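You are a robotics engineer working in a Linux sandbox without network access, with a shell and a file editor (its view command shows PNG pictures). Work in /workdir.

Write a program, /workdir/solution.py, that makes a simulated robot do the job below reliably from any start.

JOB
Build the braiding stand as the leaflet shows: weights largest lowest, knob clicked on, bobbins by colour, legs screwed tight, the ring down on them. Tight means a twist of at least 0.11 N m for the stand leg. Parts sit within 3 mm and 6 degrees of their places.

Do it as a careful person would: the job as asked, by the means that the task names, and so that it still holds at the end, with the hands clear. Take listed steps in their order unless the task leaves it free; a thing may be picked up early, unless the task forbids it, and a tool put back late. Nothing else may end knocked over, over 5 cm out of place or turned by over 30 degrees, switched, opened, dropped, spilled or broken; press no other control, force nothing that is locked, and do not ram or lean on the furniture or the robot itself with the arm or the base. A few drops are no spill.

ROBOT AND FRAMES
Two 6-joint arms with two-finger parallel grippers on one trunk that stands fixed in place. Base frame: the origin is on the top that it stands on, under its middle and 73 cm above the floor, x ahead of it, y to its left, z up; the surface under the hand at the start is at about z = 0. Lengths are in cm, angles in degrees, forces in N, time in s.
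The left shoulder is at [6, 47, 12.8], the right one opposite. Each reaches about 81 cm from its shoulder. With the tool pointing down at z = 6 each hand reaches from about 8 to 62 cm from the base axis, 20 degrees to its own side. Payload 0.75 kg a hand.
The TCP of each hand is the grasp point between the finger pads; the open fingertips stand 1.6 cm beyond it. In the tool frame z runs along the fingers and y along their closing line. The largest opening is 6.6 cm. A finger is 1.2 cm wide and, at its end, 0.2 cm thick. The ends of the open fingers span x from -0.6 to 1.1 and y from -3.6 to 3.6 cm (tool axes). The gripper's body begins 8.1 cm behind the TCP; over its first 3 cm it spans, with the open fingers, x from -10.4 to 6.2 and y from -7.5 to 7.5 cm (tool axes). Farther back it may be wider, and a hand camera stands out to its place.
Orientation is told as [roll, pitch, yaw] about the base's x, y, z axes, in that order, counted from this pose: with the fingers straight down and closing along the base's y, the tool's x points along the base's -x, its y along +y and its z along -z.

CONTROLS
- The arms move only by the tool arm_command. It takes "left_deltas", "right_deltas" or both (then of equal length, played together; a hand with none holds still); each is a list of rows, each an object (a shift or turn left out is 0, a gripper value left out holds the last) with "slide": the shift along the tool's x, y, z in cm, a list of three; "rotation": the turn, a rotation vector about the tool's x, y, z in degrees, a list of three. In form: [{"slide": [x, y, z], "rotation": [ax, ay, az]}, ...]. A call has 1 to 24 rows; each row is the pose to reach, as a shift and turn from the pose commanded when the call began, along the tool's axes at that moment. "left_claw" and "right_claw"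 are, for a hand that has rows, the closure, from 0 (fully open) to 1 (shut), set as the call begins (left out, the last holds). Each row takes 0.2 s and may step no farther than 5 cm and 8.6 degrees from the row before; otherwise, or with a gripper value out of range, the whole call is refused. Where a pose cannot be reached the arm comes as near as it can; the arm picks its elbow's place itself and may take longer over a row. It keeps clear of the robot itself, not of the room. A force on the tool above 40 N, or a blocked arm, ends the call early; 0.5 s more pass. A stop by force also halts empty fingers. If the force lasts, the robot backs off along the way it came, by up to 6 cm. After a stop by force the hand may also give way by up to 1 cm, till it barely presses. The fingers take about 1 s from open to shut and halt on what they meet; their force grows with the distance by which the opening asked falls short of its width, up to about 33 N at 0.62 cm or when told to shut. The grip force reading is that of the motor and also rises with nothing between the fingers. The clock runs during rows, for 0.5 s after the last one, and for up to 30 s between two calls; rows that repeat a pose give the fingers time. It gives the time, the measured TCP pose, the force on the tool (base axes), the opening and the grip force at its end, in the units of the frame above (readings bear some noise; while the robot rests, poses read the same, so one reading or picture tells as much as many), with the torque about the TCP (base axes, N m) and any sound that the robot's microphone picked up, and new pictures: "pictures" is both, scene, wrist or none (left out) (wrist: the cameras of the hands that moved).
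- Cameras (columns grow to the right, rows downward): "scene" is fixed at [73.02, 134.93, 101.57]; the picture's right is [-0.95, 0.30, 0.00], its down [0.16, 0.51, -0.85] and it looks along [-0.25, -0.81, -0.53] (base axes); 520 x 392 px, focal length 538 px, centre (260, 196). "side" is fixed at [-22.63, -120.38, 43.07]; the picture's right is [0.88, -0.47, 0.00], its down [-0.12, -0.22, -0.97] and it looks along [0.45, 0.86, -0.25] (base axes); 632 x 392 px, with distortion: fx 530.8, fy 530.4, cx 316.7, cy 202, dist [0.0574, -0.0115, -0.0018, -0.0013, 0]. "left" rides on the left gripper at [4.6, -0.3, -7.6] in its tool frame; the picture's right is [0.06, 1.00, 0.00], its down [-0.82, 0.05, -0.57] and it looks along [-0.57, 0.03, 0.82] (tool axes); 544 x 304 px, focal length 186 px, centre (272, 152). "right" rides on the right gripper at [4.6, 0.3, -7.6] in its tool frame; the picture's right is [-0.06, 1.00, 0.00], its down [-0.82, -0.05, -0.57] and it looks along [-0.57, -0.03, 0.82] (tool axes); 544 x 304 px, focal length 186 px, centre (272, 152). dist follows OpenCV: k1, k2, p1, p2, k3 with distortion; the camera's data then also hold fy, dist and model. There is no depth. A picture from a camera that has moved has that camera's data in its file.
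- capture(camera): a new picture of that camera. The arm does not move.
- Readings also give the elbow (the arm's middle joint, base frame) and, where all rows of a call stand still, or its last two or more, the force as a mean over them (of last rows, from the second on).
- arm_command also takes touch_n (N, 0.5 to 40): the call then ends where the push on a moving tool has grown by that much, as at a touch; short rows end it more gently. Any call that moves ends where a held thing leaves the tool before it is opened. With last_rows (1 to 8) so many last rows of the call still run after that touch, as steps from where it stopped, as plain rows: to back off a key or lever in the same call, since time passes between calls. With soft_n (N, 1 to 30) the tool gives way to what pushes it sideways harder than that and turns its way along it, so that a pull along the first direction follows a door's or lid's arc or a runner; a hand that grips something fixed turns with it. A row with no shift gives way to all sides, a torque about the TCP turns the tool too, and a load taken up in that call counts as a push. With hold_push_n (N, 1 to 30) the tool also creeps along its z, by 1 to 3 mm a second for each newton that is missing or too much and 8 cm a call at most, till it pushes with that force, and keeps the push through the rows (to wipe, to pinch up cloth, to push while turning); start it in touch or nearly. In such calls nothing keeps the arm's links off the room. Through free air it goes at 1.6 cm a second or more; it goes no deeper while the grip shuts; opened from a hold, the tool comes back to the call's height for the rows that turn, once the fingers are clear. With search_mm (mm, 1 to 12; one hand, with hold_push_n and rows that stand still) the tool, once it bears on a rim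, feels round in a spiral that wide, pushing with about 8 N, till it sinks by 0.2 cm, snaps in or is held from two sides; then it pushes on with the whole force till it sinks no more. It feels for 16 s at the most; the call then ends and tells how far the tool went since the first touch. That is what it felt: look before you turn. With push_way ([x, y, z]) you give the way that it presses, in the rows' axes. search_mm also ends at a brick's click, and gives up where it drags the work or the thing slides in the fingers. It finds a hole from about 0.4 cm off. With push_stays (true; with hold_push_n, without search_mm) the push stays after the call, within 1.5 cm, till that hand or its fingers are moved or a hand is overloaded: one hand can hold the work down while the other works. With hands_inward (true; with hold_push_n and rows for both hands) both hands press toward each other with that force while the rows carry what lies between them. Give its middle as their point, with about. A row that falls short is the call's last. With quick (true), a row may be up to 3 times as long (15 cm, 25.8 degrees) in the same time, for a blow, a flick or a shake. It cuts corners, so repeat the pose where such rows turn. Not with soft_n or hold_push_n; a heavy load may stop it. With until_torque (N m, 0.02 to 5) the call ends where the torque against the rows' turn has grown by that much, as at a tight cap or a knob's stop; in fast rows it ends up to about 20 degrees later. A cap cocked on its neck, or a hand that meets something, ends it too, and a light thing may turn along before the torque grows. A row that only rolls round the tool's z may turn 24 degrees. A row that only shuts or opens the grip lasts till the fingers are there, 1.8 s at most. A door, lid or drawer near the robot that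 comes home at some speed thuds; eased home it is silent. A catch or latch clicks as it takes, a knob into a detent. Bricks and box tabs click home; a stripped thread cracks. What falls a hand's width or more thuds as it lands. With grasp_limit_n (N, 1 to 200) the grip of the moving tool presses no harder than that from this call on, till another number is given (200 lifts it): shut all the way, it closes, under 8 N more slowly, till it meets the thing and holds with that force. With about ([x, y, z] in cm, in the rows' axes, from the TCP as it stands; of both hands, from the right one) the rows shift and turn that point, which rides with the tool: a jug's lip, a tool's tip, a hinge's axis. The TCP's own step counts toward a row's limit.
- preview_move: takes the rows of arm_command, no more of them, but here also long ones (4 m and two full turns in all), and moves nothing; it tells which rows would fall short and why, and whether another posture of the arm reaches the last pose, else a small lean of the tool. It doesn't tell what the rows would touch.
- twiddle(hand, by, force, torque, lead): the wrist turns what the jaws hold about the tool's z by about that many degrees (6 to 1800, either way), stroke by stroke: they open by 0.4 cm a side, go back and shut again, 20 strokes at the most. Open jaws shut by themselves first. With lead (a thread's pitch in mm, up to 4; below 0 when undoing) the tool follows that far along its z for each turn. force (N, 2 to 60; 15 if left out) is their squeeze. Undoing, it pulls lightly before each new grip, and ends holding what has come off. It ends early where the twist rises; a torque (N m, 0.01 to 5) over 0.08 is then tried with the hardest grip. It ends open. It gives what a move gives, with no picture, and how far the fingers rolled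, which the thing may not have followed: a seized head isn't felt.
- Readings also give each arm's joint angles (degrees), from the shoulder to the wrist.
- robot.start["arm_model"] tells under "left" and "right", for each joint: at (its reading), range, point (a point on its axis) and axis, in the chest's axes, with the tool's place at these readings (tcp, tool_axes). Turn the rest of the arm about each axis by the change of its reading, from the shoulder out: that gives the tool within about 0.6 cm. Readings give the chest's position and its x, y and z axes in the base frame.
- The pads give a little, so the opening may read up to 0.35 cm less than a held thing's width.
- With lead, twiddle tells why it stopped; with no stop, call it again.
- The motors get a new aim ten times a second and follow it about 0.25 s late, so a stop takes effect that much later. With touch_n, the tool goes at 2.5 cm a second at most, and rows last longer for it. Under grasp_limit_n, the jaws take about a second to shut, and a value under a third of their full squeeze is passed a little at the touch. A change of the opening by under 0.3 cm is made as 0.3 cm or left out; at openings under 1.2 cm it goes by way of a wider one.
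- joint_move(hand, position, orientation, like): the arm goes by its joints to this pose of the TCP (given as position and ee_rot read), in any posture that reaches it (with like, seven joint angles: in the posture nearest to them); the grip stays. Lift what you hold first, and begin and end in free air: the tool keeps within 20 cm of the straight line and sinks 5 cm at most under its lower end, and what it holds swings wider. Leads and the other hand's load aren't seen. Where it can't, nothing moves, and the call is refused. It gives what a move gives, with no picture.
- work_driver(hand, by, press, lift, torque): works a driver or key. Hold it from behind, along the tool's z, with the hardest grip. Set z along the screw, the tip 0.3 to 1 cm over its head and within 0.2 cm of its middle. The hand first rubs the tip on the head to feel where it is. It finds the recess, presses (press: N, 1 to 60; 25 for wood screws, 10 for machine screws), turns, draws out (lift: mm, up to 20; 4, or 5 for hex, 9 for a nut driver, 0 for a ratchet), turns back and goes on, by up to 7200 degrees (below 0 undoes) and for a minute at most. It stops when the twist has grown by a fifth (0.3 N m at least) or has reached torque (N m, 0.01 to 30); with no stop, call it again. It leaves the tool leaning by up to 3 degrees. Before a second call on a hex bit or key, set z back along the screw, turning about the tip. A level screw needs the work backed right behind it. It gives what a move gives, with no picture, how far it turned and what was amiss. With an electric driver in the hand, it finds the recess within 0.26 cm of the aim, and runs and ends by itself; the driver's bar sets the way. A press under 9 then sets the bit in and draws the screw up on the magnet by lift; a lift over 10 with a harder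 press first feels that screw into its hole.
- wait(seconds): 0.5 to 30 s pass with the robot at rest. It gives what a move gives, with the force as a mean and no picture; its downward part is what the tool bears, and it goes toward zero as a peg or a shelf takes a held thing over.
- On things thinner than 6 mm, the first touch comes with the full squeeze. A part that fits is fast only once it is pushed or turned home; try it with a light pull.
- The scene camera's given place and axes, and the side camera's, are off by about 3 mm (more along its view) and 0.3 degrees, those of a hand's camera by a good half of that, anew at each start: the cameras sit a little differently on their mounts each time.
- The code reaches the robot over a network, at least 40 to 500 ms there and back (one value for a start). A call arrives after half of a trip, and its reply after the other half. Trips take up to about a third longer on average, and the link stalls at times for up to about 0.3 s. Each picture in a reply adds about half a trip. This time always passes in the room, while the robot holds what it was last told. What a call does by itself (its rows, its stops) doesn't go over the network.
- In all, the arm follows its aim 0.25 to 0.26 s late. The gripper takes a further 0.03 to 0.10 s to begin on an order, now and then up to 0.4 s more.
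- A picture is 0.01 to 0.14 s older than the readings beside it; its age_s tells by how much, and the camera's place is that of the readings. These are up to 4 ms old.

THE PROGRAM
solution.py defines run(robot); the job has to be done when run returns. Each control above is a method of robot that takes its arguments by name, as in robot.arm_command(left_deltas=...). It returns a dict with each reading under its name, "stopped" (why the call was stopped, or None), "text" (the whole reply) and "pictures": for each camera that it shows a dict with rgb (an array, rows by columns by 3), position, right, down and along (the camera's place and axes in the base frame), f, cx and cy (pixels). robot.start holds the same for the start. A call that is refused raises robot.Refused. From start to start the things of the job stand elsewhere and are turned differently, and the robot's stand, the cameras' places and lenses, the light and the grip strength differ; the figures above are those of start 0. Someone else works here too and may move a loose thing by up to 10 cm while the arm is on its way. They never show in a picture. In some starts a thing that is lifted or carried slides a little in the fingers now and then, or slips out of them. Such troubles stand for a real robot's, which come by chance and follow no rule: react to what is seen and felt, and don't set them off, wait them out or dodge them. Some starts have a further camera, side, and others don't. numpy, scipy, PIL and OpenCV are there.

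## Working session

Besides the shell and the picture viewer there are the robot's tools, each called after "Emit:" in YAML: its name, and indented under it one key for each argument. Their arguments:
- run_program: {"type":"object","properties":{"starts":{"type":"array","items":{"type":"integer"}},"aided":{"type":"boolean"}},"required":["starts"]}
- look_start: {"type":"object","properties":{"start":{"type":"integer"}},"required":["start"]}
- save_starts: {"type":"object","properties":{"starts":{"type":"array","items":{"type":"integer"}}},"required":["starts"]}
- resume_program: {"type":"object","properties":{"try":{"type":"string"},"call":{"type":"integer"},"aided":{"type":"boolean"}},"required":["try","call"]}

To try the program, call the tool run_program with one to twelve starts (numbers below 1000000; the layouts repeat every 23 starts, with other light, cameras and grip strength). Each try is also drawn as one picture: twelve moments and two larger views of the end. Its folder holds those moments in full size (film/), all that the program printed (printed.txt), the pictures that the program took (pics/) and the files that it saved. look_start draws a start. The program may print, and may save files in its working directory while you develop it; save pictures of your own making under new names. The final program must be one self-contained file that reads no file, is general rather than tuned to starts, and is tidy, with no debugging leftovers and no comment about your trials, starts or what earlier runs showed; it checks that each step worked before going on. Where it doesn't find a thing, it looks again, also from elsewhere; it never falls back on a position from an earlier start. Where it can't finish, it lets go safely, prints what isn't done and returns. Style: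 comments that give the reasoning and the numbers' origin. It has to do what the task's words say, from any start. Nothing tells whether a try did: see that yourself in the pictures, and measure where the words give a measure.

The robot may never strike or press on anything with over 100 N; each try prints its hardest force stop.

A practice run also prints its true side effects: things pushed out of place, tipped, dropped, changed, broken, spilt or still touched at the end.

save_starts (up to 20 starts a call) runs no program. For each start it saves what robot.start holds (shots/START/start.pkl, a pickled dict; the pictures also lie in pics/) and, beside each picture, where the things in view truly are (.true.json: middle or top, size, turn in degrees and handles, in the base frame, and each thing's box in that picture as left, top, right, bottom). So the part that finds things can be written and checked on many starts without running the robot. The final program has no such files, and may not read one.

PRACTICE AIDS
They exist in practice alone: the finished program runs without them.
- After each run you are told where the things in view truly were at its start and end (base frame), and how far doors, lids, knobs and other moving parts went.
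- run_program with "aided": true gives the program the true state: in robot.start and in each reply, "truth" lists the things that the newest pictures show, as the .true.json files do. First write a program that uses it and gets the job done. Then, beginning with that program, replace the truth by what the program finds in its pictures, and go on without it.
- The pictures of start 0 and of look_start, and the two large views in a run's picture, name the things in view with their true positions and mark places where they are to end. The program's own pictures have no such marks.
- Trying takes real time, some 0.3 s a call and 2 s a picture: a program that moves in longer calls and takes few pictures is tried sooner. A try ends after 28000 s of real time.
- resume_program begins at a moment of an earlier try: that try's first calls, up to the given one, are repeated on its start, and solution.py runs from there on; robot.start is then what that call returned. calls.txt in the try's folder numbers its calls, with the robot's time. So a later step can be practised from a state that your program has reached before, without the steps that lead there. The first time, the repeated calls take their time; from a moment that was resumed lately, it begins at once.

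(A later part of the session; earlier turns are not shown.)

```bash
cd /workdir && cat src/a_head.py src/b_arm.py
```

```text
"""Builds the braiding stand with two soft, friction-bound arms.

Lengths are in cm and angles in degrees. A "pose" is a 4 x 4 matrix.
"""
from contextlib import suppress
from functools import cached_property
from itertools import product

import cv2
import numpy as np
from scipy.spatial.distance import cdist
from scipy.spatial.transform import Rotation

# ---------------------------------------------------------------- geometry

UP = np.array([0., 0., 1.])
TOOL_DOWN = np.diag([-1., 1., -1.])     # the tool's axes at roll = pitch = yaw = 0
norm = np.linalg.norm


def turn(vector):
    """Rotation matrix of a rotation vector."""
    return cv2.Rodrigues(np.radians(np.asarray(vector, float)))[0]


def turn_of(matrix):
    """Rotation vector of a rotation matrix."""
    return Rotation.from_matrix(matrix).as_rotvec(degrees=True)


def rot_y(angle):
    c, s = np.cos(np.radians(angle)), np.sin(np.radians(angle))
    return np.array([[c, 0, s], [0, 1, 0], [-s, 0, c]])


def rot_z(angle):
    c, s = np.cos(np.radians(angle)), np.sin(np.radians(angle))
    return np.array([[c, -s, 0], [s, c, 0], [0, 0, 1]])


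def pose(place=(0, 0, 0), axes=np.eye(3)):
    result = np.eye(4)
    result[:3, :3], result[:3, 3] = axes, place
    return result


def inverse(frame):
    return pose(-frame[:3, :3].T @ frame[:3, 3], frame[:3, :3].T)


def carry(frame, points):
    """Points given in a frame, expressed in that frame's parent."""
    return np.asarray(points, float) @ frame[:3, :3].T + frame[:3, 3]


def displaced(frame, change):
    """The frame shifted by change[:3] and turned about its own origin by change[3:]."""
    return pose(frame[:3, 3] + change[:3], turn(change[3:]) @ frame[:3, :3])


def difference(frame, reference):
    """The change that `displaced` needs to get from reference to frame."""
    return np.r_[frame[:3, 3] - reference[:3, 3], turn_of(frame[:3, :3] @ reference[:3, :3].T)]


def raised(frame, height):
    return pose(frame[:3, 3] + height * UP, frame[:3, :3])


def tool_axes(yaw, lean=0.):
    """Fingers down, closing line level, the tips leaning toward `yaw` by `lean`."""
    return rot_z(yaw) @ rot_y(-lean) @ TOOL_DOWN


def bearing(vector):
    return np.degrees(np.arctan2(vector[1], vector[0]))


def tilt_of(frame):
    """The angle between a frame's z axis and the upright."""
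    return np.degrees(np.arccos(np.clip(frame[2, 2], -1, 1)))


def heading(angle):
    return rot_z(angle)[:, 0]


def wrap(angle, period=360.):
    return (angle + period / 2) % period - period / 2


def lathe(profile, at=(0, 0, 0), sides=40):
    """Corners of an upright solid of revolution with the given (radius, height) profile."""
    angles = np.arange(sides) * 2 * np.pi / sides
    return np.vstack([np.c_[r * np.cos(angles), r * np.sin(angles), np.full(sides, z)]
                      for r, z in profile]) + at


def box(xs, ys, zs):
    return np.array([[x, y, z] for x in xs for y in ys for z in zs], float)


class Failure(Exception):
    """A step did not work, and may be tried again; the message says which."""


class GivenUp(Exception):
    """A step did not work in all its tries."""


# ---------------------------------------------------------------- the arm

class Arm:
    """Kinematics and friction-aware motion of one arm.

    Joint vectors are (waist, shoulder, elbow, forearm roll, wrist pitch, tool roll) as the motors
    read them. The hand truly lies elsewhere; `errors` holds what Calibration has learnt of that.
    """

    LOW = np.array([-170, -100, 19, -100, 12, -168])    # inside the joint ranges, and clear of the
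    HIGH = np.array([170, 67, 165, 100, 122, 168])      # stretched elbow and the straight wrist
    # Half the band in which an aim can move without its joint following, from slow ramps.
    FRICTION = np.array([.14, .75, .42, .17, .28, .08])

    def __init__(self, robot, side):
        self.robot, self.side = robot, side
        self.mirror = np.array([1, 1, 1, 1, 1, 1] if side == 'right' else [-1, 1, 1, -1, 1, -1])
        model = robot.start['arm_model'][side]
        points = np.array(model['point'])
        self.shoulder = points[1] + robot.start['chest position']
        upper = points[3] - points[1]
        self.upper = norm(upper)
        self.forearm = norm(points[5] - points[3])
        self.hand = norm(model['tcp'] - points[5])
        # The elbow is offset, so the upper arm leans by this much at a shoulder reading of zero.
        outward = heading(model['at'][0] * self.mirror[0])
        self.crook = np.degrees(np.arctan2(upper @ outward, upper[2])) - model['at'][1]
        self.errors = np.zeros(15)
        self.heard = ''
        self.read(robot.start)
        self.mount = inverse(self.read_pose) @ camera_pose(robot.start['pictures'][side])
        self.aim = self.q.copy()
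        self.aim_known = True
        self.middle = np.zeros(6)           # of each joint's friction band, as aim minus reading
        self.middle_doubt = np.full(6, .3)  # its variance
        self.load = self.held = None        # the kind of part in the fingers, and its pose in the tool

    def chain(self, q):
        """The tool's pose for these joint angles, and its derivative by them."""
        waist = rot_z(q[0])
        forearm = waist @ rot_y(q[1] + q[2])
        rolled = forearm @ rot_z(q[3])
        axes = rolled @ rot_y(q[4]) @ rot_z(q[5])
        elbow = self.shoulder + self.upper * (waist @ rot_y(q[1] + self.crook))[:, 2]
        wrist = elbow + self.forearm * forearm[:, 2]
        tcp = wrist + self.hand * axes[:, 2]
        spin = np.array([UP, waist[:, 1], waist[:, 1], forearm[:, 2], rolled[:, 1], axes[:, 2]])
        lever = tcp - np.array([self.shoulder, self.shoulder, elbow, wrist, wrist, wrist])
        return pose(tcp, axes), np.vstack([np.radians(np.cross(spin, lever)).T, spin.T])

    def angles(self, tool):
        """Elbow-up joint angles for a pose; beyond reach, those of the stretched arm."""
        span = tool[:3, 3] - self.hand * tool[:3, 2] - self.shoulder
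        a, b = self.upper, self.forearm
        bend = np.arccos(np.clip((span @ span - a * a - b * b) / (2 * a * b), -1, 1))
        lean = (np.arctan2(norm(span[:2]), span[2])
                - np.arctan2(b * np.sin(bend), a + b * np.cos(bend)))
        q = [bearing(span), np.degrees(lean) - self.crook, np.degrees(bend) + self.crook]
        rest = (rot_z(q[0]) @ rot_y(q[1] + q[2])).T @ tool[:3, :3]
        return np.array(q + [bearing(rest[:, 2]), np.degrees(np.arccos(np.clip(rest[2, 2], -1, 1))),
                             bearing([-rest[2, 0], rest[2, 1]])])

    def joint_errors(self, q, errors):
        """True minus read joint angles: an offset each, and sag that grows with the lever."""
        lever = -self.chain(q)[1][2]
        return errors[:6] + lever * np.array([0, errors[6], errors[7], 0, errors[8], 0])

    def tool(self, q=None, errors=None):
        """Where the tool truly is at these readings."""
        q = self.q if q is None else q
        errors = self.errors if errors is None else errors
        return self.chain(q + self.joint_errors(q, errors))[0]

    def lens(self, errors=None):
        """The camera's true pose in the tool's frame."""
        return displaced(self.mount, (self.errors if errors is None else errors)[9:])

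    def readings_for(self, tool):
        """The readings at which the tool truly has this pose."""
        q = self.angles(tool)
        return q - self.joint_errors(q, self.errors)

    def margin(self, tool):
        """Degrees left to the nearest joint limit at this pose; below zero it is out of reach."""
        q = self.readings_for(tool)
        return min((q - self.LOW).min(), (self.HIGH - q).min())

    def refined(self, q, read_pose):
        """Joint readings (rounded to 0.1 degree) sharpened by a finer reading of the pose."""
        at, jacobian = self.chain(q)
        weight = 1 / np.array([.012, .012, .012, .04, .04, .04])
        rows = np.vstack([jacobian * weight[:, None], np.eye(6) / .04])
        wanted = np.r_[difference(read_pose, at) * weight, np.zeros(6)]
        return q + np.linalg.lstsq(rows, wanted, rcond=None)[0]

    def read(self, reply):
        side = self.side
        axes = Rotation.from_euler('xyz', reply[side + '_ee_rot'], degrees=True).as_matrix()
        self.read_pose = pose(reply[side + '_position'], axes @ TOOL_DOWN)
        joints = np.delete(reply[side + '_joint angles'], 2) * self.mirror
        self.q = self.refined(joints, self.read_pose)
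        self.width = reply[side + '_grip_width']
        self.force = np.array(reply[side + '_contact_force'])
        self.heard += str(reply.get('heard') or '')
        self.reply = reply

    def rows_between(self, before, aim):
        """A row may step 5 cm and 8.6 degrees, or 24 degrees if it only rolls."""
        step, joints = difference(self.chain(aim)[0], self.chain(before)[0]), abs(aim - before)
        if norm(step[:3]) < 4.8 and joints.max() < 23 and (norm(step[3:]) < 8.3 or not joints[:5].any()):
            return [aim]
        half = (before + aim) / 2
        return self.rows_between(before, half) + self.rows_between(half, aim)

    def send(self, aims, **options):
        """Plays a list of joint aims in as many rows and calls as that takes."""
        rows = [row for before, aim in zip([self.aim] + aims, aims) for row in self.rows_between(before, aim)]
        while rows:
            # Rotation vectors are ambiguous at half a turn, so a call stays under that.
            count = max(1, sum(abs(row[5] - self.aim[5]) < 170 for row in rows[:24]))
            batch, rows = rows[:count], rows[count:]
            back = inverse(self.chain(self.aim)[0])
            steps = [back @ self.chain(q)[0] for q in batch]
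            deltas = [{'slide': s[:3, 3].round(4).tolist(), 'rotation': turn_of(s[:3, :3]).round(4).tolist()}
                      for s in steps]
            self.read(self.robot.arm_command(**{self.side + '_deltas': deltas}, **options))
            self.aim = batch[-1].copy()
            if 'out of reach' in self.reply['text']:
                self.aim, self.aim_known = self.q + self.middle, False
                raise Failure(f'the {self.side} arm fell short of a pose')
            if self.reply['stopped']:       # the robot then takes the measured pose as its aim
                self.aim, self.aim_known = self.q.copy(), False
                if 'until_torque' in options:
                    return
                raise Failure(f"the {self.side} arm was stopped: {self.reply['stopped']}")

    def follow(self, path, free=True):
        """Moves through a list of joint readings; `free` says that nothing is in touch.

        Each aim leads its reading by the friction in the direction of travel, so all joints set
        off together and the tool keeps to the path. Joints that stay rest mid-band.
        """
        start, aims = self.q.copy(), []
        way = np.zeros(6)
        for before, q in zip([start] + path[:-1], path):
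            way = np.where(abs(q - before) > .02, np.sign(q - before), way)
            aims.append(q + self.middle + way * self.FRICTION)
        self.send(aims)
        # The arm's weight shifts the bands as it moves, by about a degree in 50 cm.
        self.middle_doubt += (.02 * norm(self.chain(self.q)[0][:3, 3] - self.chain(start)[0][:3, 3])) ** 2
        if free:
            self.learn_bands(way, abs(self.q - start) > .2)

    def learn_bands(self, way, moved):
        """Where a joint came to rest in free air tells where its friction band now lies."""
        self.middle_doubt += .07 ** 2
        # The motors' aim scatters by about 0.07 cm at the tool, which is much for a stretched elbow.
        scatter = .07 * norm(np.linalg.pinv(self.chain(self.q)[1])[:, :3], axis=1)
        gain = moved * self.middle_doubt / (self.middle_doubt + .12 ** 2 + scatter ** 2)
        self.middle += gain * (self.aim - self.q - way * self.FRICTION - self.middle)
        self.middle_doubt *= 1 - gain

    def relax(self):
        """Takes the push off whatever the tool touches."""
        self.send([self.q + self.middle] * 2)

    def renew_aim(self):
        """After a stop the robot's aim is known only roughly; joint_move gives it an exact one."""
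        if not self.aim_known:
            self.aim = self.q + self.middle
            at = self.chain(self.aim)[0]
            angles = Rotation.from_matrix(at[:3, :3] @ TOOL_DOWN).as_euler('xyz', degrees=True)
            with suppress(self.robot.Refused):
                self.read(self.robot.joint_move(hand=self.side, position=at[:3, 3].tolist(),
                                                orientation=angles.tolist(),
                                                like=self.reply[self.side + '_joint angles']))
                self.aim_known = True

    def tour(self, stops, pace=3.5, free=True):
        """Moves through joint readings at up to `pace` cm a row, easing in and out."""
        fine = np.vstack([np.linspace(a, b, 6, endpoint=False) for a, b in zip([self.q] + stops, stops)]
                         + stops[-1:])
        poses = [self.chain(q)[0] for q in fine]
        steps = np.array([difference(b, a) for a, b in zip(poses, poses[1:])])
        rows = np.maximum(norm(steps[:, :3], axis=1) / pace, norm(steps[:, 3:], axis=1) / 7.5)
        rows = np.r_[0, np.cumsum(rows + 1e-6)]
        count = int(rows[-1] * np.pi / 2) + 1       # the easing's peak speed is pi / 2 of its mean
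        times = rows[-1] * (1 - np.cos(np.pi * np.arange(1, count + 1) / count)) / 2
        self.follow(list(np.array([np.interp(times, rows, joint) for joint in fine.T]).T), free)

    def straight(self, goal, pace=2., free=True):
        start = self.tool()
        change = difference(goal, start)
        self.tour([self.readings_for(displaced(start, change * t)) for t in (.25, .5, .75, 1)], pace, free)

    def slopes_at(self, point):
        """Where a point of the tool is, and how it and the tool's yaw change with each joint."""
        tool, jacobian = self.tool(), self.chain(self.q + self.joint_errors(self.q, self.errors))[1]
        swing = np.radians(np.cross(jacobian[3:].T, tool[:3, :3] @ point)).T
        return carry(tool, point), np.vstack([jacobian[:3] + swing, jacobian[5]])

    def nudge(self, rise, free=False):
        """Raises or lowers the tool by the shoulder alone: the other joints stick, so it cannot stray."""
        change = rise / self.chain(self.q)[1][2, 1]
        way, start, aim = np.sign(change), self.q[1], self.aim.copy()
        edge = self.q[1] + self.middle[1] + way * self.FRICTION[1]
        aim[1] = way * max(way * edge, way * aim[1]) + change
        self.send(list(np.linspace(self.aim, aim, 3 + int(abs(aim[1] - self.aim[1]) / .4))[1:]))
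        if free and abs(self.q[1] - start) > .2:
            self.learn_bands(way, np.eye(6)[1])

    def dither(self, change):
        """Shakes the wrist's three joints to rest at changed readings.

        From rest these joints stick and then jump by half a degree. A dying shake lands within
        0.15 degrees instead, and mid-band, where they stay put while the shoulder moves.
        """
        wrist = np.array([0, 0, 0, 1, 1, .5])
        waist, middle = self.q[0], self.q + np.r_[0, 0, 0, change] + self.middle
        self.send([middle + wrist * swing for swing in (1.2, 1.2, -.9, -.9, .6, .6, -.35, -.35, 0)])
        # The waist should have stayed; if it crept along, its aim lay beyond its band.
        crept = np.sign(self.q[0] - waist) * (abs(self.q[0] - waist) > .08)
        self.middle_doubt[0] += (self.q[0] - waist) ** 2
        self.learn_bands(crept * np.eye(6)[0], np.array([abs(crept), 0, 1, 1, 1, 1]))

    def poise(self, goal, point, gap, slack):
        """Hovers `gap` over a goal, so that a nudge down lands a point of the tool within `slack`."""
        target, shaken, coarse = carry(goal, point), False, 0
        for round_ in range(14):
            here, slopes = self.slopes_at(point)
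            over = here[2] - target[2]
            miss = (target - here + slopes[:3, 1] / slopes[2, 1] * over)[:2]
            log('   poise %.2f %.2f' % (norm(miss), over))  #D
            if max(norm(miss), norm(difference(goal, self.tool())[3:5]) / 8) > .4 + .1 * coarse:
                self.follow([self.readings_for(goal) + np.eye(6)[1] * gap / slopes[2, 1]])
                shaken, coarse = False, coarse + 1
            elif not -.3 < over - gap < .4:
                self.nudge(gap - over, free=True)
            elif norm(miss) > slack + .012 * round_ or not shaken:
                yaw = difference(goal, self.tool())[5]
                self.dither(np.linalg.solve(slopes[[0, 1, 3], 3:], [*miss, yaw]).clip(-4, 4))
                shaken = True
            else:
                return

    def sink(self, point, height):
        """Nudges down till a point of the tool is under a height or bears on something.

        Two nudges without headway press with about 10 N; a part slides in the fingers at 20 N.
        """
        level, stalls = self.slopes_at(point)[0][2], 0
        while level > height and stalls < 2:
            self.nudge(-.3)
            before, level = level, self.slopes_at(point)[0][2]
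            stalls = 2 if self.force[2] > 20 else stalls + 1 if before - level < .07 else 0
            log('   sink %.2f F %.0f' % (level, self.force[2]))  #D
        return level <= height

    def press(self, force):
        """Presses harder, some 4 N a nudge, till a catch snaps or the force is reached."""
        with suppress(Failure):     # the robot's own stop at 40 N may end it too
            for _ in range(8):
                if 'snap' not in self.heard and self.force[2] < force:
                    self.nudge(-.3)
                    log('   press', self.tool()[2, 3], self.force, self.heard)  #D

    def grip(self, width):
        """Opens or shuts to a width; zero squeezes with the full force."""
        width = min(width, OPEN)
        if abs(self.width - width) > .15 or width == 0:
            rows = 3 + int(abs(self.width - width) * .8)
            self.send([self.aim] * rows, **{self.side + '_claw': 1 - width / OPEN})

    def has_lost_load(self):
        return self.width < self.load.width - .9 or 'left the tool' in str(self.reply['stopped'])

    def look(self):
        picture = self.robot.capture(camera=self.side)['pictures'][self.side]
        self.q = self.refined(self.q, camera_pose(picture) @ inverse(self.mount))
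        return View(picture, self)
```

```bash
cd /workdir && cat src/h_bench.py
```

```text
# ---------------------------------------------------------------- what lies where

SURE = .66      # from afar, true parts are mostly worth more than this and false ones less


class Part:
    """A loose part that is thought to lie at a frame; `worth` is how sure that is."""

    def __init__(self, kind, frame, worth, views=()):
        self.kind, self.frame, self.worth = kind, frame, worth
        self.views = views      # that showed it fallen; a single one leaves its tilt and height in doubt
        heights = carry(frame, kind.points)[:, 2]
        self.place, self.top = np.r_[kind.middle(frame)[:2], heights.min()], heights.max()
        self.stands = tilt_of(frame) < 8 and (self.place[2] < .8 or kind is LEG)    # as it was laid out
        slant, half = norm(frame[:2, 2]), max(0, kind.height / 2 - kind.radius)
        self.cylinders = np.array([(*(self.place + along * frame[:3, 2])[:2], kind.radius * (1 + slant / 4), self.top)
                                   for along in np.linspace(-half, half, 1 + int(2 * half * slant))])

    def overlaps(self, other):
        """Whether both cannot be true; what has fallen may well lie on or against something."""
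        radii = self.kind.radius, other.kind.radius
        return norm((self.place - other.place)[:2]) < (sum(radii) - .3 if self.stands and other.stands else max(radii))

    def repeats(self, other):
        return self.kind is other.kind and self.overlaps(other)


class Bench:
    """The robot's picture of the table, and the moves that keep it up to date."""

    def __init__(self, robot):
        self.left, self.right = self.arms = Arm(robot, 'left'), Arm(robot, 'right')
        self.calibration = Calibration(self.arms)
        self.loose = []             # Parts; the less sure ones may overlap others
        self.refuted = []           # Parts that a close look or a grip did not bear out
        self.leads = {}             # for each kind, where one of them has last gone astray
        self.effort = 0             # how often the table was searched for the part that is next
        self.seated = []            # (kind, place in the base's frame)
        self.rack = []              # obstacles that stay when the legs have left it
        self.room = self.strangers = np.zeros((0, 4))
        self.margin = 0             # added around the room and the robot after a hand was stopped
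        self.ceiling = 17           # the hands stay above this till the table has been surveyed
        self.parked, self.working = set(), self.left

    @property
    def base(self):
        return self.calibration.base

    @property
    def missing(self):
        return KIT[len(self.seated):]

    def refute(self, part):
        self.refuted.append(part)
        self.leads[part.kind] = part.place

    def refutations(self, part):
        return sum(other.kind is part.kind and norm(other.place - part.place) < 1 for other in self.refuted)

    def credit(self, part):
        """How sure a part is; less so if its spot looks more like something else, or has misled before."""
        rival = any(other.worth > part.worth and other.overlaps(part) for other in self.loose)
        return min(part.worth, .8) - .12 * rival - .15 * self.refutations(part)

    def sure_parts(self, kind):
        """The loose parts of a kind that can be counted on; no more than the kit has left."""
        parts = [part for part in self.loose if part.kind is kind and self.credit(part) > SURE]
        return sorted(parts, key=lambda part: -part.worth)[:self.missing.count(kind)]

    def on_base(self, cylinders):
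        return np.array([(*carry(self.base, (x, y, 0))[:2], radius, top) for x, y, radius, top in cylinders])

    def stand(self):
        """Cylinders for all that rises from the board."""
        return self.on_base([(0, 0, .4, ROD_TOP)] + [(*at, .25, PIN_TOP) for at in PINS]
                            + [(*at, .4, STUD_TOP) for at in STUDS]
                            + [(*seat[:2], kind.radius, seat[2] + kind.height) for kind, seat in self.seated])

    def obstacles(self, without=None):
        """All that a hand must keep clear of, but for the part that it is after."""
        solid = [without] if without else []
        for part in sorted(self.loose, key=lambda part: -part.worth):
            if part.worth > .55 and not any(part.overlaps(other) for other in solid):
                solid.append(part)
        loose = [part.cylinders for part in solid]
        strangers = self.strangers[clearance(self.strangers, np.vstack(loose + [ROBOT])) > 2]
        # The board counts as 0.3 cm lower than it is, since the fingertips have to work just over it.
        rim = [rot_z(90 * k)[:2, :2] @ (BOARD - 1, along) for k in range(4) for along in np.arange(-10.5, 10, 1.5)]
        board = self.on_base([(*at, 1, BOARD_TOP - .3) for at in rim] + [(0, 0, BOARD, BOARD_TOP - .3)])
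        unseen = [(0, 0, 999, self.ceiling)] if self.ceiling else []
        return np.vstack([np.vstack([ROBOT, self.room]) + (0, 0, self.margin, 0), board, self.stand(), strangers,
                          *loose[bool(without):], *self.rack, *unseen])

    def travel(self, arm, goal, lift=0):
        """Moves a hand to a pose; the other arm makes room first."""
        self.park(self.left if arm is self.right else self.right)
        self.parked.discard(arm)
        self.working = arm
        arm.renew_aim()
        arm.tour(find_route(arm, goal, self.obstacles(), lift))

    def park(self, arm):
        """Puts a hand high in front of its own shoulder."""
        if arm not in self.parked:
            self.working = arm
            arm.renew_aim()
            arm.tour(find_route(arm, pose(arm.shoulder + (28, 0, 16), tool_axes(0)), self.obstacles(), 2))
            self.parked.add(arm)

    def views_of(self, arm, aims, distance):
        """Pictures of the table around each (x, y, yaw) that the arm can look at."""
        views = []
        for x, y, yaw in aims:
            tool = gaze(arm, np.array([x, y, 0.]), distance, yaw)
            if tool is not None and crowding(tool, hand_points(OPEN), self.obstacles()) < BLOCKED / 2:
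                self.travel(arm, tool)
                if not arm.load:
                    arm.grip(OPEN)
                views.append(arm.look())
        return views

    def find_base(self, arm, doubt, known=True):
        """Finds the board from high up, looking first where it was last seen or in the table's middle."""
        x, y = self.base[:2, 3] if known else (30, 4)
        yaw = bearing(np.array([x, y, 0]) - arm.shoulder)
        for shift in ((0, 0), (-8, 0), (0, 12), (0, -12), (10, 0), (0, 26), (0, -26)):
            for view in self.views_of(arm, [(x + shift[0], y + shift[1], yaw)], 44):
                place, score = match_wood([view], BOARD_TOP, board_shape, range(0, 90, 3))
                log('board', place, '%.2f' % score)  #D
                if score < (.35 if known else .6):
                    continue
                if known:       # the board looks alike at each quarter turn
                    place[2] = self.calibration.state[32] + wrap(place[2] - self.calibration.state[32], 90)
                    self.calibration.loosen(doubt)
                else:
                    self.calibration.set_base(place, doubt)
                start = inverse(view.camera) @ pose((*place[:2], 0), rot_z(place[2]))
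                if self.calibration.observe(view, base_pieces(self.seated), start=start):
                    return view
        raise Failure('the base was not found')

    def calibrate(self, arm):
        """Looks at the base from the postures in which the arm will work on it."""
        centre = self.base[:3, 3]
        yaw = bearing(centre - arm.shoulder)
        views, postures = [], ((8, 22, 0, 0), (4, 15, 0, 0), (5, 14, 0, 65), (5, 14, 0, -65), (8, 12, 30, 0))
        for back, height, lean, twist in postures:
            tool = pose(centre - back * heading(yaw) + height * UP, tool_axes(yaw + twist, lean))
            for _ in range(30):
                if arm.margin(tool) < 5:
                    tool[:3, 3] -= heading(yaw)
                elif crowding(tool, hand_points(OPEN), self.obstacles()) > 0:
                    tool[2, 3] += 1
            self.travel(arm, tool)
            views.append(arm.look())
            self.calibration.observe(views[-1], base_pieces())
        return views

    def find_triangle(self, views):
        """Turns the base's frame so that the red triangle, 10.5 cm from the rod, lies on its -y side."""
        redness = []
        for quarter in range(4):
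            patch = carry(self.base @ pose(axes=rot_z(90 * quarter)), grid(BOARD_TOP, (-2, 2.1), (-10.9, -9.8), .2))
            steps = []
            for view in views:
                colours, seen = view.colours(patch)
                if seen.all():
                    red = (colours @ REDDER).mean(1)
                    steps.append(red[8:13].mean() - max(red[:4].mean(), red[-4:].mean()))
            redness.append(np.median(steps) if steps else 0)
        log('triangle', np.array(redness))  #D
        if max(redness) < .1:
            raise Failure('the triangle on the base was not found')
        self.calibration.state[32] += 90 * np.argmax(redness)

    def on_table(self, place):
        """False for the base, and for the leaflet with its pictures of the parts."""
        return abs(carry(inverse(self.base), place)).max() > BOARD and clearance(place[None], self.room)[0] > 0

    def note(self, part):
        """Enters a part that was seen beyond doubt in place of all that it overlaps."""
        self.loose = [other for other in self.loose if not other.overlaps(part)] + [part]

    def note_small_parts(self, views):
        """Tells anew which weights, knobs and bobbins stand on what the views show of the table."""
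        def outdated(part):     # it takes the sight of bare table to strike off a part that was sure
            middle = part.kind.middle(part.frame)
            return any(new.worth > SURE and new.repeats(part) for new in fresh) or any(
                view.has_in_sight(middle, part.kind.radius) and (self.credit(part) < SURE or view.is_bare(middle))
                for view in views)

        fresh = [Part(kind, pose(place), worth) for worth, kind, place in find_parts(views)]
        self.loose = [part for part in self.loose if part.kind in (LEG, RING) or not outdated(part)]
        for part in fresh:
            if part.worth > .4 and self.on_table(part.place) and not any(map(part.repeats, self.loose)):
                self.loose.append(part)

    def note_fallen(self, views, kind):
        """Looks among the things that are not accounted for for a part that may lie in any way."""
        sure = [part for other in set(self.missing) for part in self.sure_parts(other)]
        placed = [(part.kind, part.frame) for part in sure] + [(k, self.base @ pose(seat)) for k, seat in self.seated]
        for view, (other, frame) in product(views, placed):
            view.hide(other, frame, 2)
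        known = np.vstack([ROBOT, self.stand(), self.room, self.strangers, *self.rack]
                          + [part.cylinders for part in sure])
        found = []
        for place in strays(views, self.base, known)[:10]:
            fit = self.fit_loose(views, kind, place)
            if fit and worth_of(kind, fit) > .55:
                part = Part(kind, kind.settled(fit.frame), worth_of(kind, fit), views)
                log('  stray', part.place, '%.2f %d %.0f' % (fit.share(), fit.count, tilt_of(fit.frame)))  #D
                if not any(map(part.overlaps, sure)):
                    found.append((self.credit(part) + .3 * fit.share(), part))
        if found:
            self.note(max(found, key=lambda item: item[0])[1])

    def fit_loose(self, views, kind, place, hints=()):
        """Fits a part that may have fallen; it can only be propped up beside something else."""
        others = [part.cylinders for part in self.loose if part.worth > SURE and norm((part.place - place)[:2]) > 1.5]
        from_rim = abs(abs(carry(inverse(self.base), place))[:2].max() - BOARD)
        room = min(from_rim, clearance(place[None], np.vstack([self.stand(), self.room, *self.rack, *others]))[0])
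        return fit_fallen(views, kind, place, self.base, room < max(kind.radius, kind.height / 2) + 1, hints)

    def note_legs(self, views):
        self.loose = [part for part in self.loose if part.kind is not LEG]
        legs = [(place, worth) for place, worth in find_legs(views) if self.on_table(place)]
        if self.ceiling:        # as long as nothing has been touched, the legs show where the rack is
            self.rack = [(*place[:2], *size) for place, _ in legs for size in ((2.8, RACK_TOP), (.4, RACK_TOP + 2.5))]
        for place, worth in legs:
            racked = clearance(place[None], np.reshape(self.rack, (-1, 4)))[0] < -1
            self.loose.append(Part(LEG, pose(place + racked * RACK_TOP * UP), worth))

    def note_ring(self, views):
        self.loose = [part for part in self.loose if part.kind is not RING]
        frame = find_ring(views, self.base)
        if frame is not None:
            self.loose.append(Part(RING, frame, 1))

    def survey_left(self, distance=42):
        return self.views_of(self.left, [(42, 28, 0), (28, 28, 0), (14, 28, 0), (20, 28, -45), (22, 36, -90),
                                         (22, 22, -90)], distance)

    def survey_right(self, distance=35):
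        """Two sweeps at right angles; the strips are 0.4 of the distance wide and overlap."""
        step = distance / 3.5
        return self.views_of(self.right, [(33, y, 90) for y in np.arange(4, -50, -step)]
                             + [(x, -26, 0) for x in np.arange(58, 2, -step)], distance)

    def explore(self):
        """Calibrates both arms on the base and finds everything on the table."""
        base_views = [self.find_base(self.left, 5, known=False)]
        left_views = self.survey_left()
        self.note_legs(left_views)
        self.ceiling = 5        # with the legs known, only low parts are left to find
        base_views += self.calibrate(self.left)
        base_views += [self.find_base(self.right, .05)] + self.calibrate(self.right)
        self.find_triangle(base_views + left_views)
        self.ceiling = 17
        views = self.survey_right()
        self.note_legs(left_views)      # once more, with the finished calibration
        self.note_ring(left_views)
        self.note_small_parts(views + left_views)
        self.ceiling = None
        known = np.vstack([self.obstacles(), (*self.base[:2, 3], BOARD, 0)])
        self.room, self.strangers = find_clutter(views + left_views, known)
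        self.loose = [part for part in self.loose if self.on_table(part.place)]
        # What resembles a part of which enough were found is something else, also when one goes astray.
        for kind in set(KIT):
            sure = self.sure_parts(kind)
            if len(sure) == KIT.count(kind):
                self.refuted += [part for part in self.loose if part.kind is kind and not any(map(part.repeats, sure))]
        show_world(self)  #D

    def views_around(self, place):
        """Four views from different sides of the table within some 15 cm of a place."""
        arm = min(self.arms, key=lambda arm: norm(place - arm.shoulder))
        yaw = bearing(place - arm.shoulder)
        return self.views_of(arm, [(*(place + along * heading(yaw))[:2], yaw + twist)
                                   for along, twist in ((-7, 0), (0, 60), (0, -60), (7, 0))], 30)

    def search_for(self, kind, near, effort):
        """Looks for a part again: around where it was, then on the board, then all over the table."""
        large = kind in (LEG, RING)
        views = self.views_around(near) if near is not None else []
        if effort > 0 or near is None:
            views += self.views_around(self.base[:3, 3])
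        if effort > 1 or large:
            wide = self.survey_left(42 - 2 * effort)
            self.note_legs(wide)
            views += wide
        if effort > large:
            views += self.survey_right(35 if effort < 3 else 26)
        self.note_small_parts(views)
        if effort > 1 or large:
            self.note_ring(views)
        if kind is not RING and len(self.sure_parts(kind)) < self.missing.count(kind):
            self.note_fallen(views, kind)
        show_world(self)  #D
```

```bash
cd /workdir && cat src/i_build.py
```

```text
# ---------------------------------------------------------------- building

class Builder(Bench):
    """Carries out the leaflet's steps, and checks each."""

    # ---- taking a part

    def look_closely(self, view, part):
        """The part as a close view shows it, or None. Whatever else lies there is noted instead."""
        kind, fits, views = part.kind, [], [view, *part.views]
        self.loose.remove(part)
        if kind is RING:
            rise, tilt = (.5, 1.5) if tilt_of(part.frame) > 2 else (.2, .2)
            spread = spread_of((1, 1, rise), (tilt, tilt, 4))
            fits.append((kind, view.fit_placed(kind.pieces, part.frame, spread, (12, 8, 5, 3, 2, 2))))
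        elif part.stands:
            fits.append((kind, fit_standing(view, kind, part.place, .45 if kind is LEG else .25)))
        # From afar a toppled knob looks much like a standing one.
        if kind is KNOB or not (part.stands or kind is RING):
            fits.append((kind, self.fit_loose(views, kind, part.place, [part.frame])))
        tried = []
        for other, place in suspects(view) if kind not in (LEG, RING) else ():
            near = norm((place - part.place)[:2])
            fresh = not any(other is k and norm(place - p) < .6 for k, p in tried)
            if fresh and (near < 2.5 and other in self.missing or other is kind and near < 12):
                tried.append((other, place))
                fits.append((other, fit_standing(view, other, place, .25)))
        found = []
        for other, fit in sorted((item for item in fits if item[1]), key=lambda item: -item[1].merit()):
            seen = Part(other, other.settled(fit.frame), 1 + fit.share(), views)
            log('  close', other.name, '%.2f' % fit.share(), fit.count, seen.place, '%.0f' % tilt_of(seen.frame))  #D
            # Weights and knob have look-alikes in the other kit, so they must fit better.
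            enough = .75 if other in WEIGHTS and seen.stands else .66 if other is KNOB and seen.stands else .5
            if fit.share() > enough and has_its_colour(view, other, seen.frame) and not any(map(seen.overlaps, found)):
                self.note(seen)
                found.append(seen)
        shot(view, 'pre', *[(inverse(view.camera) @ p.frame, p.kind.pieces) for p in found])  #D
        return min((p for p in found if p.kind is kind), key=lambda p: norm(p.place - part.place), default=None)

    def take(self, part, move):
        """Picks a part up as planned; returns False if it does not lie as the plan had it."""
        arm, kind, tool = move.arm, part.kind, move.source @ move.hold
        over = part.top + 3 + TIP - tool[2, 3]
        self.travel(arm, raised(tool, over + 2 * self.refutations(part)))
        arm.grip(OPEN)
        seen = self.look_closely(arm.look(), part)
        if seen is None:
            self.refute(part)
            return False
        frame = kind.alike(seen.frame, move.source)
        change, tool = difference(frame @ move.hold, tool), frame @ move.hold
        if norm(change[:3]) > 1.2 or norm(change[3:]) > 15:
            return False
        arm.grip(kind.opening)
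        arm.tour(plumb_line(arm, tool, np.linspace(over - 1, .7, 4)), 2.)
        pinch = np.array([0, 0, 1.])
        arm.poise(tool, pinch, .5, .12)
        arm.sink(pinch, carry(tool, pinch)[2] + .15)
        arm.relax()
        # The fingers centre the part and square it with their faces; along these it stays as it is.
        offset = difference(inverse(arm.tool()) @ frame, inverse(move.hold))
        held = displaced(inverse(move.hold), offset * [1, 0, 1, 0, 1, kind is RING])
        arm.grip(0)
        self.loose.remove(seen)
        log(' grip %.2f' % arm.width, difference(held, inverse(move.hold)))  #D
        give = .8 if kind in BOBBINS.values() else .45      # the pads give by 0.35 cm, and so does thread
        if not -give < arm.width - kind.width < .25:
            self.refute(seen)
            arm.grip(kind.opening)
            arm.tour(plumb_line(arm, arm.tool(), np.linspace(0, over, 5)[1:]), 2.)
            return False
        arm.load, arm.held = kind, held
        arm.tour(plumb_line(arm, arm.tool(), (1, 2, 3, 4)), 1.5, free=False)
        return True

    def measure_hold(self, view):
        """Fits the held part in a view: it can slide and swing between the pads, but not across them."""
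        def attempt(start, slide, swing, handicap, reaches=(6, 4, 3, 2, 2)):
            spread = lever @ spread_of((slide, .08, slide), (1, swing, 2 if kind is RING else .01), axes) @ lever.T
            fit = view.fit(kind.in_hand, guess, spread, reaches, view.fingers, start)
            # The larger the change and the fewer the edge points, the better it has to fit.
            change = difference(fit.frame, guess)
            surprise = handicap + .1 * change @ np.linalg.solve(spread, change)
            return fit.share() - surprise / np.sqrt(len(fit.good) + 1), fit

        arm = view.arm
        kind, back = arm.load, inverse(arm.lens())
        guess, axes = back @ arm.held, back[:3, :3]
        lever = np.eye(6)       # it swings about where it is pinched
        lever[:3, 3:] = np.radians(np.cross(np.eye(3), guess[:3, 3] - carry(back, UP * (kind.height < 3)))).T
        fits = [attempt(displaced(guess, lever @ np.r_[axes @ (x, 0, z), axes @ (0, angle, 0)]), slide, swing, handicap)
                for slide, swing, handicap in ((.25, 3, 0), (.6, 12, .8))
                for x, angle, z in box((0, -slide, slide), (0, -swing, swing), (0, -slide, slide))]
        if kind is LEG:     # its head is so near the camera that a fit only finds it from within 0.2 cm
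            frame = max(fits, key=lambda item: item[0])[1].frame
            fits += [attempt(frame @ pose(.3 * k * UP), 1, 12, 1, (14, 9, 6, 4, 3, 2)) for k in range(-6, 7)]
        fit = max(fits, key=lambda item: item[0])[1]
        log('  load %.2f %d' % (fit.share(), fit.count), difference(arm.lens() @ fit.frame, arm.held), arm.width)  #D
        if fit.share() > .45:
            arm.held = arm.lens() @ fit.frame

    def look_at_load(self, arm):
        """Measures how the part now sits in the fingers, and tells whether the base is in its place."""
        view = arm.look()
        if arm.has_lost_load():
            raise Failure(f'the {arm.load.name} has left the fingers')
        self.measure_hold(view)
        view.hide(arm.load, arm.tool() @ arm.held, 5)
        shot(view, 'load', (inverse(arm.lens()) @ arm.held, arm.load.pieces), (self.calibration.seen_from(view, self.calibration.state), base_pieces(self.seated)))  #D
        return self.calibration.observe(view, base_pieces(self.seated))

    @staticmethod
    def tool_for(arm, frame):
        """The tool's pose that brings the held part to a frame."""
        return frame @ inverse(arm.held)

    def set_down_costs(self, arm, frames, rise):
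        return set_down_costs(arm, arm.load, inverse(arm.held), frames, rise, self.obstacles())

    def let_go(self, arm):
        """Opens without pressing on anything, and rises clear of the part."""
        part = Part(arm.load, arm.tool() @ arm.held, 1)
        arm.relax()
        arm.load = None
        arm.grip(part.kind.opening)
        over = part.top + 1.5 - carry(arm.tool(), FINGERTIPS)[2]
        arm.tour(plumb_line(arm, arm.tool(), np.linspace(0, over, 5)[1:]), 2.)

    # ---- putting it on the table

    def free_places(self, kind, cost, count):
        """The cheapest places, 5 cm apart, that have room on the table for a part and the fingers."""
        places, chosen = grid(0, (8, 50), (-40, 40), 2.).reshape(-1, 3), []
        roomy = clearance(places, self.obstacles()) > max(kind.radius, kind.height / 2) + 2.2
        for at in sorted(places[roomy], key=cost):
            if len(chosen) < count and all(norm(at - other) > 5 for other in chosen):
                chosen.append(at)
        return chosen

    def put_down(self, arm, places):
        """Stands the held part on the one of these places that suits the hand best."""
        kind = arm.load
        for rise in (3, .6):        # a look in between tells how it sits in the fingers by now
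            frames = [frame for at in places for frame in set_downs(kind, inverse(arm.held), pose(at))]
            costs = self.set_down_costs(arm, frames, 1)
            if costs.min(initial=np.inf) > BLOCKED:
                raise Failure(f'there is no room to put the {kind.name} down')
            costs += [norm(turn_of((self.tool_for(arm, frame) @ inverse(arm.tool()))[:3, :3])) / 30 for frame in frames]
            frame, places = frames[costs.argmin()], [places[costs.argmin() // len(YAWS)]]
            self.travel(arm, self.tool_for(arm, raised(frame, rise)))
            self.look_at_load(arm)
        arm.sink(arm.held[:3, 3], -.5)
        frame = arm.tool() @ arm.held
        upright = pose(frame[:3, 3] * (1, 1, 0), rot_z(bearing(frame[:, 0])))
        self.note(Part(kind, kind.settled(frame) if kind.stays_lying(inverse(arm.held)) else upright, 1))
        self.let_go(arm)

    def set_aside(self, arm):
        """Stands what the hand holds on the table nearby, well within its reach."""
        def cost(place):
            return norm(place - here) + 3 * max(0, norm(place - arm.shoulder) - 50)

        here = arm.tool()[:3, 3]
        if arm.load:
            self.put_down(arm, self.free_places(arm.load, cost, 8))

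    def relay(self, part, target, rise):
        """The best Move to a place on the table from which a second one leads on, costed with both."""
        def span(place):
            return max(50, *(norm((place - arm.shoulder)[:2]) for arm in self.arms)) + .05 * norm(place - part.place)

        best, obstacles = Move(), self.obstacles(part)
        # Either both arms reach the place, or it is close by and only serves to stand the part up.
        for place in (self.free_places(part.kind, span, 4)
                      + self.free_places(part.kind, lambda at: norm(at - part.place), 1 if part.stands else 4)):
            first = best_move(self.arms, part.kind, part.frame, pose(place), 1, obstacles)
            if first.cost + 3 < best.cost:
                first.cost += 3 + best_move(self.arms, part.kind, pose(place), target, rise, obstacles).cost
                best = min(best, first, key=lambda move: move.cost)
        return best

    # ---- putting it on its peg

    def better_twist(self, arm, frame, rise):
        """A part that has swung in the fingers needs another lean of the hand, maybe from another side."""
        twists = YAWS[::6 if arm.load is RING else 1]
        costs = self.set_down_costs(arm, [frame @ pose(axes=rot_z(twist)) for twist in twists], rise)
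        log('  stance %.1f best %.1f' % (costs[0], costs.min()))  #D
        if costs.min() > BLOCKED:
            raise Failure(f'the {arm.load.name} sits askew in the fingers')
        return twists[costs.argmin()] if costs[0] > costs.min() + 4 else 0

    def foot_from(self, arm, seat):
        """Where the held part's foot is, counted from a seat in the base's frame."""
        return carry(inverse(self.base) @ arm.tool(), arm.held[:3, 3]) - seat

    def thread(self, arm, seat, top, yaw):
        """Lowers the held part over its peg; `seat` is in the base's frame, `top` the peg's height.

        The base stands loose and would be dragged along by a part that feels around on the peg.
        So the part comes straight down, and if it lands on the peg it lifts and tries anew where
        the hole is most likely to be, given the places at which it was not.
        """
        def frame(height, aside=(0, 0)):
            return self.base @ pose((*seat[:2] + aside, height), rot_z(yaw))

        # The pictures place part and peg to about 0.1 cm, and the chamfers catch about 0.13 cm.
        spots = grid(0, (-.48, .5), (-.48, .5), .04).reshape(-1, 3)[:, :2]
        belief = 1 / (1 + (norm(spots, axis=1) / .2) ** 2) ** 3
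        catch = np.exp(-(cdist(spots, spots) / .16) ** 2)
        kind, gap = arm.load, None
        for _ in range(14):
            twist = self.better_twist(arm, frame(seat[2]), top + .8 - seat[2])
            if twist or gap is None:
                yaw, gap = yaw + twist, 2
                self.travel(arm, self.tool_for(arm, frame(top + gap)))
            elif gap == 2:
                gap = .8
                arm.straight(self.tool_for(arm, frame(top + gap)))
            else:
                foot, aside = arm.held[:3, 3], spots[np.argmax(catch @ belief)]
                arm.poise(self.tool_for(arm, frame(top, aside)), foot, .6, .05)
                arm.nudge(top - .1 - arm.slopes_at(foot)[0][2])
                tried = [self.foot_from(arm, seat)[:2]]
                log(' peck', aside, tried[0])  #D
                if arm.sink(foot, top - .7):
                    return
                log(' missed', self.foot_from(arm, seat))  #D
                tried.append(self.foot_from(arm, seat)[:2])     # pressing slides it by about 0.1 cm
                belief *= 1 - .85 * np.exp(-(cdist(spots, tried).min(1) / .14) ** 4)
                self.calibration.loosen(.03)
                arm.nudge(top + gap - arm.slopes_at(foot)[0][2])
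            # The ring hides the base; it goes by the view that was taken just before it was lifted.
            if not self.look_at_load(arm) and gap < 2 and kind is not RING:
                raise Failure('the base is not where it was')
        raise Failure(f'the {kind.name} does not go onto its peg')

    def mount(self, arm, seat, top, yaw):
        """Threads the held part on, lowers it to its seat and lets go once a picture shows it there."""
        kind, arm.heard = arm.load, ''
        self.thread(arm, seat, top, yaw)
        # A leg rests on its thread, 0.4 cm up, till it is screwed down.
        foot, rest = arm.held[:3, 3], seat[2] + (.4 if kind is LEG else 0)
        if arm.slopes_at(foot)[0][2] > rest + 1:
            frame = arm.tool() @ arm.held
            frame[:3, 3] = carry(self.base, (*seat[:2], rest + .3))
            arm.straight(self.tool_for(arm, frame), .8, free=False)
        arm.sink(foot, rest + (-.3 if kind in (KNOB, LEG, RING) else .15))
        self.calibration.loosen(.2)
        if kind is KNOB:
            arm.press(32)
        else:
            arm.relax()
            self.look_at_load(arm)
            miss = self.foot_from(arm, (*seat[:2], rest))
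            log(' seat', miss, arm.heard)  #D
            # The ring is pressed home later; weights and bobbins fit loosely and slide down by themselves.
            if norm(miss[:2]) > .5 or miss[2] > {LEG: .55, RING: .9}.get(kind, 1.2):
                raise Failure(f'the {kind.name} does not reach its seat')
        self.seated.append((kind, seat))
        self.let_go(arm)

    def push(self, place, width, force):
        """Presses on a place with the fingertips so far apart; tells how far above it they stayed."""
        arm = self.working
        axes = tool_axes(bearing(place - arm.shoulder))
        tool = within_reach(arm, pose(place - TIP * axes[:, 2], axes), FINGERTIPS)
        self.travel(arm, raised(tool, 3))
        arm.grip(width)
        arm.straight(raised(tool, 1.2))
        arm.poise(tool, FINGERTIPS, 1, .1)
        arm.sink(FINGERTIPS, place[2] - 1)
        arm.press(force)
        height = carry(arm.tool(), box((-.6, .6), (0,), (TIP,)))[:, 2].min()
        arm.relax()
        arm.tour(plumb_line(arm, arm.tool(), (1, 2, 3)), 2.)
        self.calibration.loosen(.2)
        log(' push %.2f' % (height - place[2]), arm.heard)  #D
        return height - place[2]

    def click_knob(self):
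        """A weak grip slides on the knob before the catch takes; then the shut fingertips press it."""
        if 'snap' not in self.working.heard:
            kind, seat = self.seated[-1]
            self.push(carry(self.base, seat + kind.height * UP), 0, 32)
        if 'snap' not in self.working.heard:
            raise Failure('the knob was not heard to click')

    def settle_ring(self):
        """Presses on both sides of the bore: where the ring's middle is down, all of it is."""
        kind, seat = self.seated[-1]
        if self.push(carry(self.base, seat + kind.height * UP), OPEN, 14) > .3:
            raise Failure('the ring does not go down on the legs')

    # ---- from the table to the seat

    def plan(self, parts, seat, top):
        """The easiest of these parts, a Move for it, and whether that ends at the seat or on the table."""
        target, rise = self.base @ pose(seat), top + .8 - seat[2]
        part, move = min(((part, best_move(self.arms, part.kind, part.frame, target, rise, self.obstacles(part)))
                          for part in parts), key=lambda pair: pair[1].cost)
        # A leg topples easily, so it is stood on the table only if nothing else helps.
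        relay = self.relay(part, target, rise) if move.cost > (BLOCKED if part.kind is LEG else 7) else move
        log(' move %.1f relay %.1f' % (move.cost, relay.cost), part.place, '%.0f' % tilt_of(part.frame))  #D
        return (part, move, True) if move.cost <= relay.cost else (part, relay, False)

    def choose(self, kind, seat, top):
        """Plans for the surest part of this kind in reach, and looks harder and harder if there is none."""
        def rank(part):     # what has fallen may lie in the way of its twin
            return self.credit(part) + .2 * (self.credit(part) > .6 and not part.stands)

        while True:
            astray = kind in self.leads and len(self.sure_parts(kind)) < self.missing.count(kind)
            parts = [part for part in self.loose if part.kind is kind and self.credit(part) > .58 - .05 * self.effort]
            while parts and (self.effort or not astray):
                best = [part for part in parts if rank(part) > max(map(rank, parts)) - .08]
                part, move, direct = self.plan(best, seat, top)
                if move.cost < BLOCKED * (1 + part.stands + self.effort / 3):       # the obstacles are drawn large
                    return part, move, direct
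                parts.remove(part)
                part.worth = min(part.worth, .6)    # so the next search tells anew how it lies
            if self.effort == 4:
                raise GivenUp(f'the {kind.name} was not found within reach')
            self.search_for(kind, self.leads.get(kind), self.effort)
            self.effort += 1

    def install(self, kind, seat, top):
        """Finds a part of this kind and mounts it, by way of the table where no one arm reaches both."""
        seat, count, trouble = np.array(seat, float), len(self.seated), f'the {kind.name} could not be picked up'
        self.effort = misses = 0
        log('INSTALL', kind.name, seat)  #D
        for _ in range(14):
            try:
                if misses > 1:      # a fresh grip may do better
                    self.set_aside(self.working)
                if not self.working.load:
                    misses, (part, move, direct) = 0, self.choose(kind, seat, top)
                    log('  %s lean %.0f' % (move.arm.side, 180 - tilt_of(move.hold)), move.arm.readings_for(move.source @ move.hold), move.arm.readings_for(move.target @ move.hold))  #D
                    if kind is RING and direct:
                        self.look_at_stand(move.arm, move.target @ move.hold)
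                    if not self.take(part, move):
                        continue
                    self.effort = 0
                if direct:
                    self.mount(move.arm, seat, top, bearing((inverse(self.base) @ move.target)[:, 0]))
                else:
                    self.put_down(move.arm, [kind.middle(move.target) * (1, 1, 0)])
            except Failure as failure:
                trouble, misses = str(failure), misses + 1
                if self.recover(trouble) and self.has_landed(kind, seat):
                    self.seated.append((kind, seat))
            if len(self.seated) > count:
                return
        raise GivenUp(trouble)

    def has_landed(self, kind, seat):
        """Whether a part that has slipped out near its peg has slid down onto its seat."""
        arm, frame, views = self.working, self.base @ pose(seat), []
        if norm((self.leads[kind] - frame[:3, 3])[:2]) < 4:
            aims = [(*frame[:2, 3], bearing(frame[:3, 3] - arm.shoulder) + twist) for twist in (0, 60)]
            with suppress(Failure):
                views = self.views_of(arm, aims, seat[2] + kind.height + 15)
        if not views:
            return False
        fit = fit_through(views, kind.pieces, frame, spread_of((.1, .1, .3), 1))
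        log('  landed %.2f' % fit.share(), difference(fit.frame, frame))  #D
        return worth_of(kind, fit) > .65 and norm(difference(fit.frame, frame)[:3]) < .6

    def look_at_stand(self, arm, tool):
        """Calibrates an arm on the base from just over a pose, so that it can go there blind."""
        for height in (4, 8, 12):
            self.travel(arm, raised(tool, height))
            arm.grip(OPEN)
            if self.calibration.observe(arm.look(), base_pieces(self.seated)):
                return
        raise Failure('the base is not where it was')

    def recover(self, trouble):
        """Lifts the working hand clear after a mishap and finds the base anew; True if it lost its load."""
        print('Mishap:', trouble)
        arm = self.working
        lost = arm.load and arm.has_lost_load()
        if lost:
            self.leads[arm.load], arm.load = carry(arm.tool(), arm.held[:3, 3]), None
        elif not arm.aim_known:
            self.margin = min(self.margin + .5, 2)
        with suppress(Failure):
            if not arm.load:
                arm.grip(arm.width + 1.6)
            arm.tour(plumb_line(arm, arm.tool(), (2, 4, 6, 8)), 1.5, free=False)
            if arm.load is not RING:        # which would hide it
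                self.find_base(arm, 2)
        return lost

    # ---- screwing a leg tight

    def screw(self, at):
        """Screws a leg down by upright strokes of the tool's roll; False if no leg stands there."""
        def upright(arm):
            """The grip's pose: so low that the rail clears the legs' tops by 2 cm, which spares reach."""
            place = carry(self.base, (*at, 11.5))
            return pose(place, tool_axes(bearing(place - arm.shoulder) + 150))

        def twist():
            arm.send([arm.aim + 2.5 * roll, arm.aim + 5 * roll])
            return abs(np.dot(arm.reply[arm.side + '_torque'], arm.tool()[:3, 2]))

        arm, roll = min(self.arms, key=lambda arm: strain(arm, upright(arm))), np.eye(6)[5]
        log('TIGHTEN', arm.side, arm.readings_for(upright(arm)))  #D
        self.travel(arm, raised(upright(arm), 8.5))
        arm.grip(4.6)
        arm.tour(plumb_line(arm, upright(arm), (6, 4, 2, .3)), 2.)
        # Tight is 0.11 N m, and the wrist's own friction adds 0.03 to the reading. The first stop has
        # to show more, since it may have come while the twist was only beginning to rise.
        enough = .17
        for _ in range(9):      # the thread has 3.2 turns, a stroke 0.8
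            arm.renew_aim()
            self.calibration.observe(arm.look(), base_pieces(self.seated))
            arm.poise(upright(arm), np.zeros(3), 0, .08)
            arm.grip(0)
            if arm.width < LEG.width / 2:
                self.recover('the leg does not stand on its stud')
                return False
            if abs(arm.width - LEG.width) > .5:
                raise Failure('the leg sits askew in the fingers')
            arm.send([arm.aim + 290 * roll], until_torque=.09)
            log('  stroke', bool(arm.reply['stopped']), arm.q, carry(inverse(self.base) @ arm.tool(), np.zeros(3)) - (*at, 0), arm.width)  #D
            # The reading scatters by 0.04 N m, so take the mean of four. The pads slip at about
            # 0.2 N m, which keeps the thread from being stripped.
            reached = np.mean([twist() for _ in range(4)]) if arm.reply['stopped'] else 0
            if reached: log('   twist %.3f' % reached, arm.heard)  #D
            arm.relax()
            arm.grip(3.8)
            self.calibration.loosen(.15)
            if reached >= enough:
                arm.tour(plumb_line(arm, arm.tool(), (2, 4, 6, 8.5)), 2.)
                return True
            enough = .14 if reached else enough
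            arm.send([arm.aim + (-150 - arm.q[5]) * roll])
        raise Failure('a leg does not get tight')

    def fix_leg(self, at):
        """Stands a leg on a stud and screws it tight; one that has toppled off is fetched again."""
        for _ in range(3):
            self.install(LEG, (*at, BOARD_TOP), STUD_TOP)
            if self.persist(self.screw, at):
                return
            self.leads[LEG] = carry(self.base, self.seated.pop()[1])
        raise GivenUp('a leg does not stay on its stud')

    def persist(self, step, *arguments):
        """Tries a step up to three times."""
        for _ in range(3):
            try:
                return step(*arguments)
            except Failure as failure:
                trouble = str(failure)
                self.recover(trouble)
        raise GivenUp(trouble)

    # ---- the leaflet

    def farthest_first(self, places, arm):
        return sorted(places, key=lambda at: -norm(carry(self.base, (*at, 0)) - arm.shoulder))

    def check(self, step, *arguments):
        """Persists at a step whose failure is reported, but is no reason to leave the rest undone."""
        try:
            self.persist(step, *arguments)
        except GivenUp as trouble:
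            print('Not done:', trouble)

    def build(self):
        self.persist(self.explore)
        height = BOARD_TOP
        for kind in WEIGHTS + [KNOB]:
            if 'w' in SKIP: break  #D
            self.install(kind, (0, 0, height), ROD_TOP)
            height += kind.height
        self.check(self.click_knob)
        for colour, kind in BOBBINS.items():
            if 'b' in SKIP: break  #D
            pins = [at for at, wanted in zip(PINS, PIN_COLOURS) if wanted == colour]
            for at in self.farthest_first(pins, self.right):
                self.install(kind, (*at, BOARD_TOP), PIN_TOP)
        if 'l' in SKIP: return  #D
        # The far legs come first, while no others stand in the way of the leaning hand.
        for at in self.farthest_first(STUDS, self.left):
            self.fix_leg(at)
        self.install(RING, (0, 0, BOARD_TOP + LEG_SHOULDER), BOARD_TOP + LEG.height)
        self.check(self.settle_ring)


def run(robot):
    builder = Builder(robot)
    try:
        builder.build()
    except Exception as trouble:        # whatever it is, the hands still have to let go and withdraw
        log(traceback.format_exc())  #D
        print('Not done:', trouble)
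        print('Not mounted:', ', '.join(kind.name for kind in builder.missing) or 'nothing')
    for arm in sorted(builder.arms, key=lambda arm: arm is not builder.working):
        for step in (builder.set_aside, builder.park):
            with suppress(robot.Refused):
                builder.check(step, arm)
```

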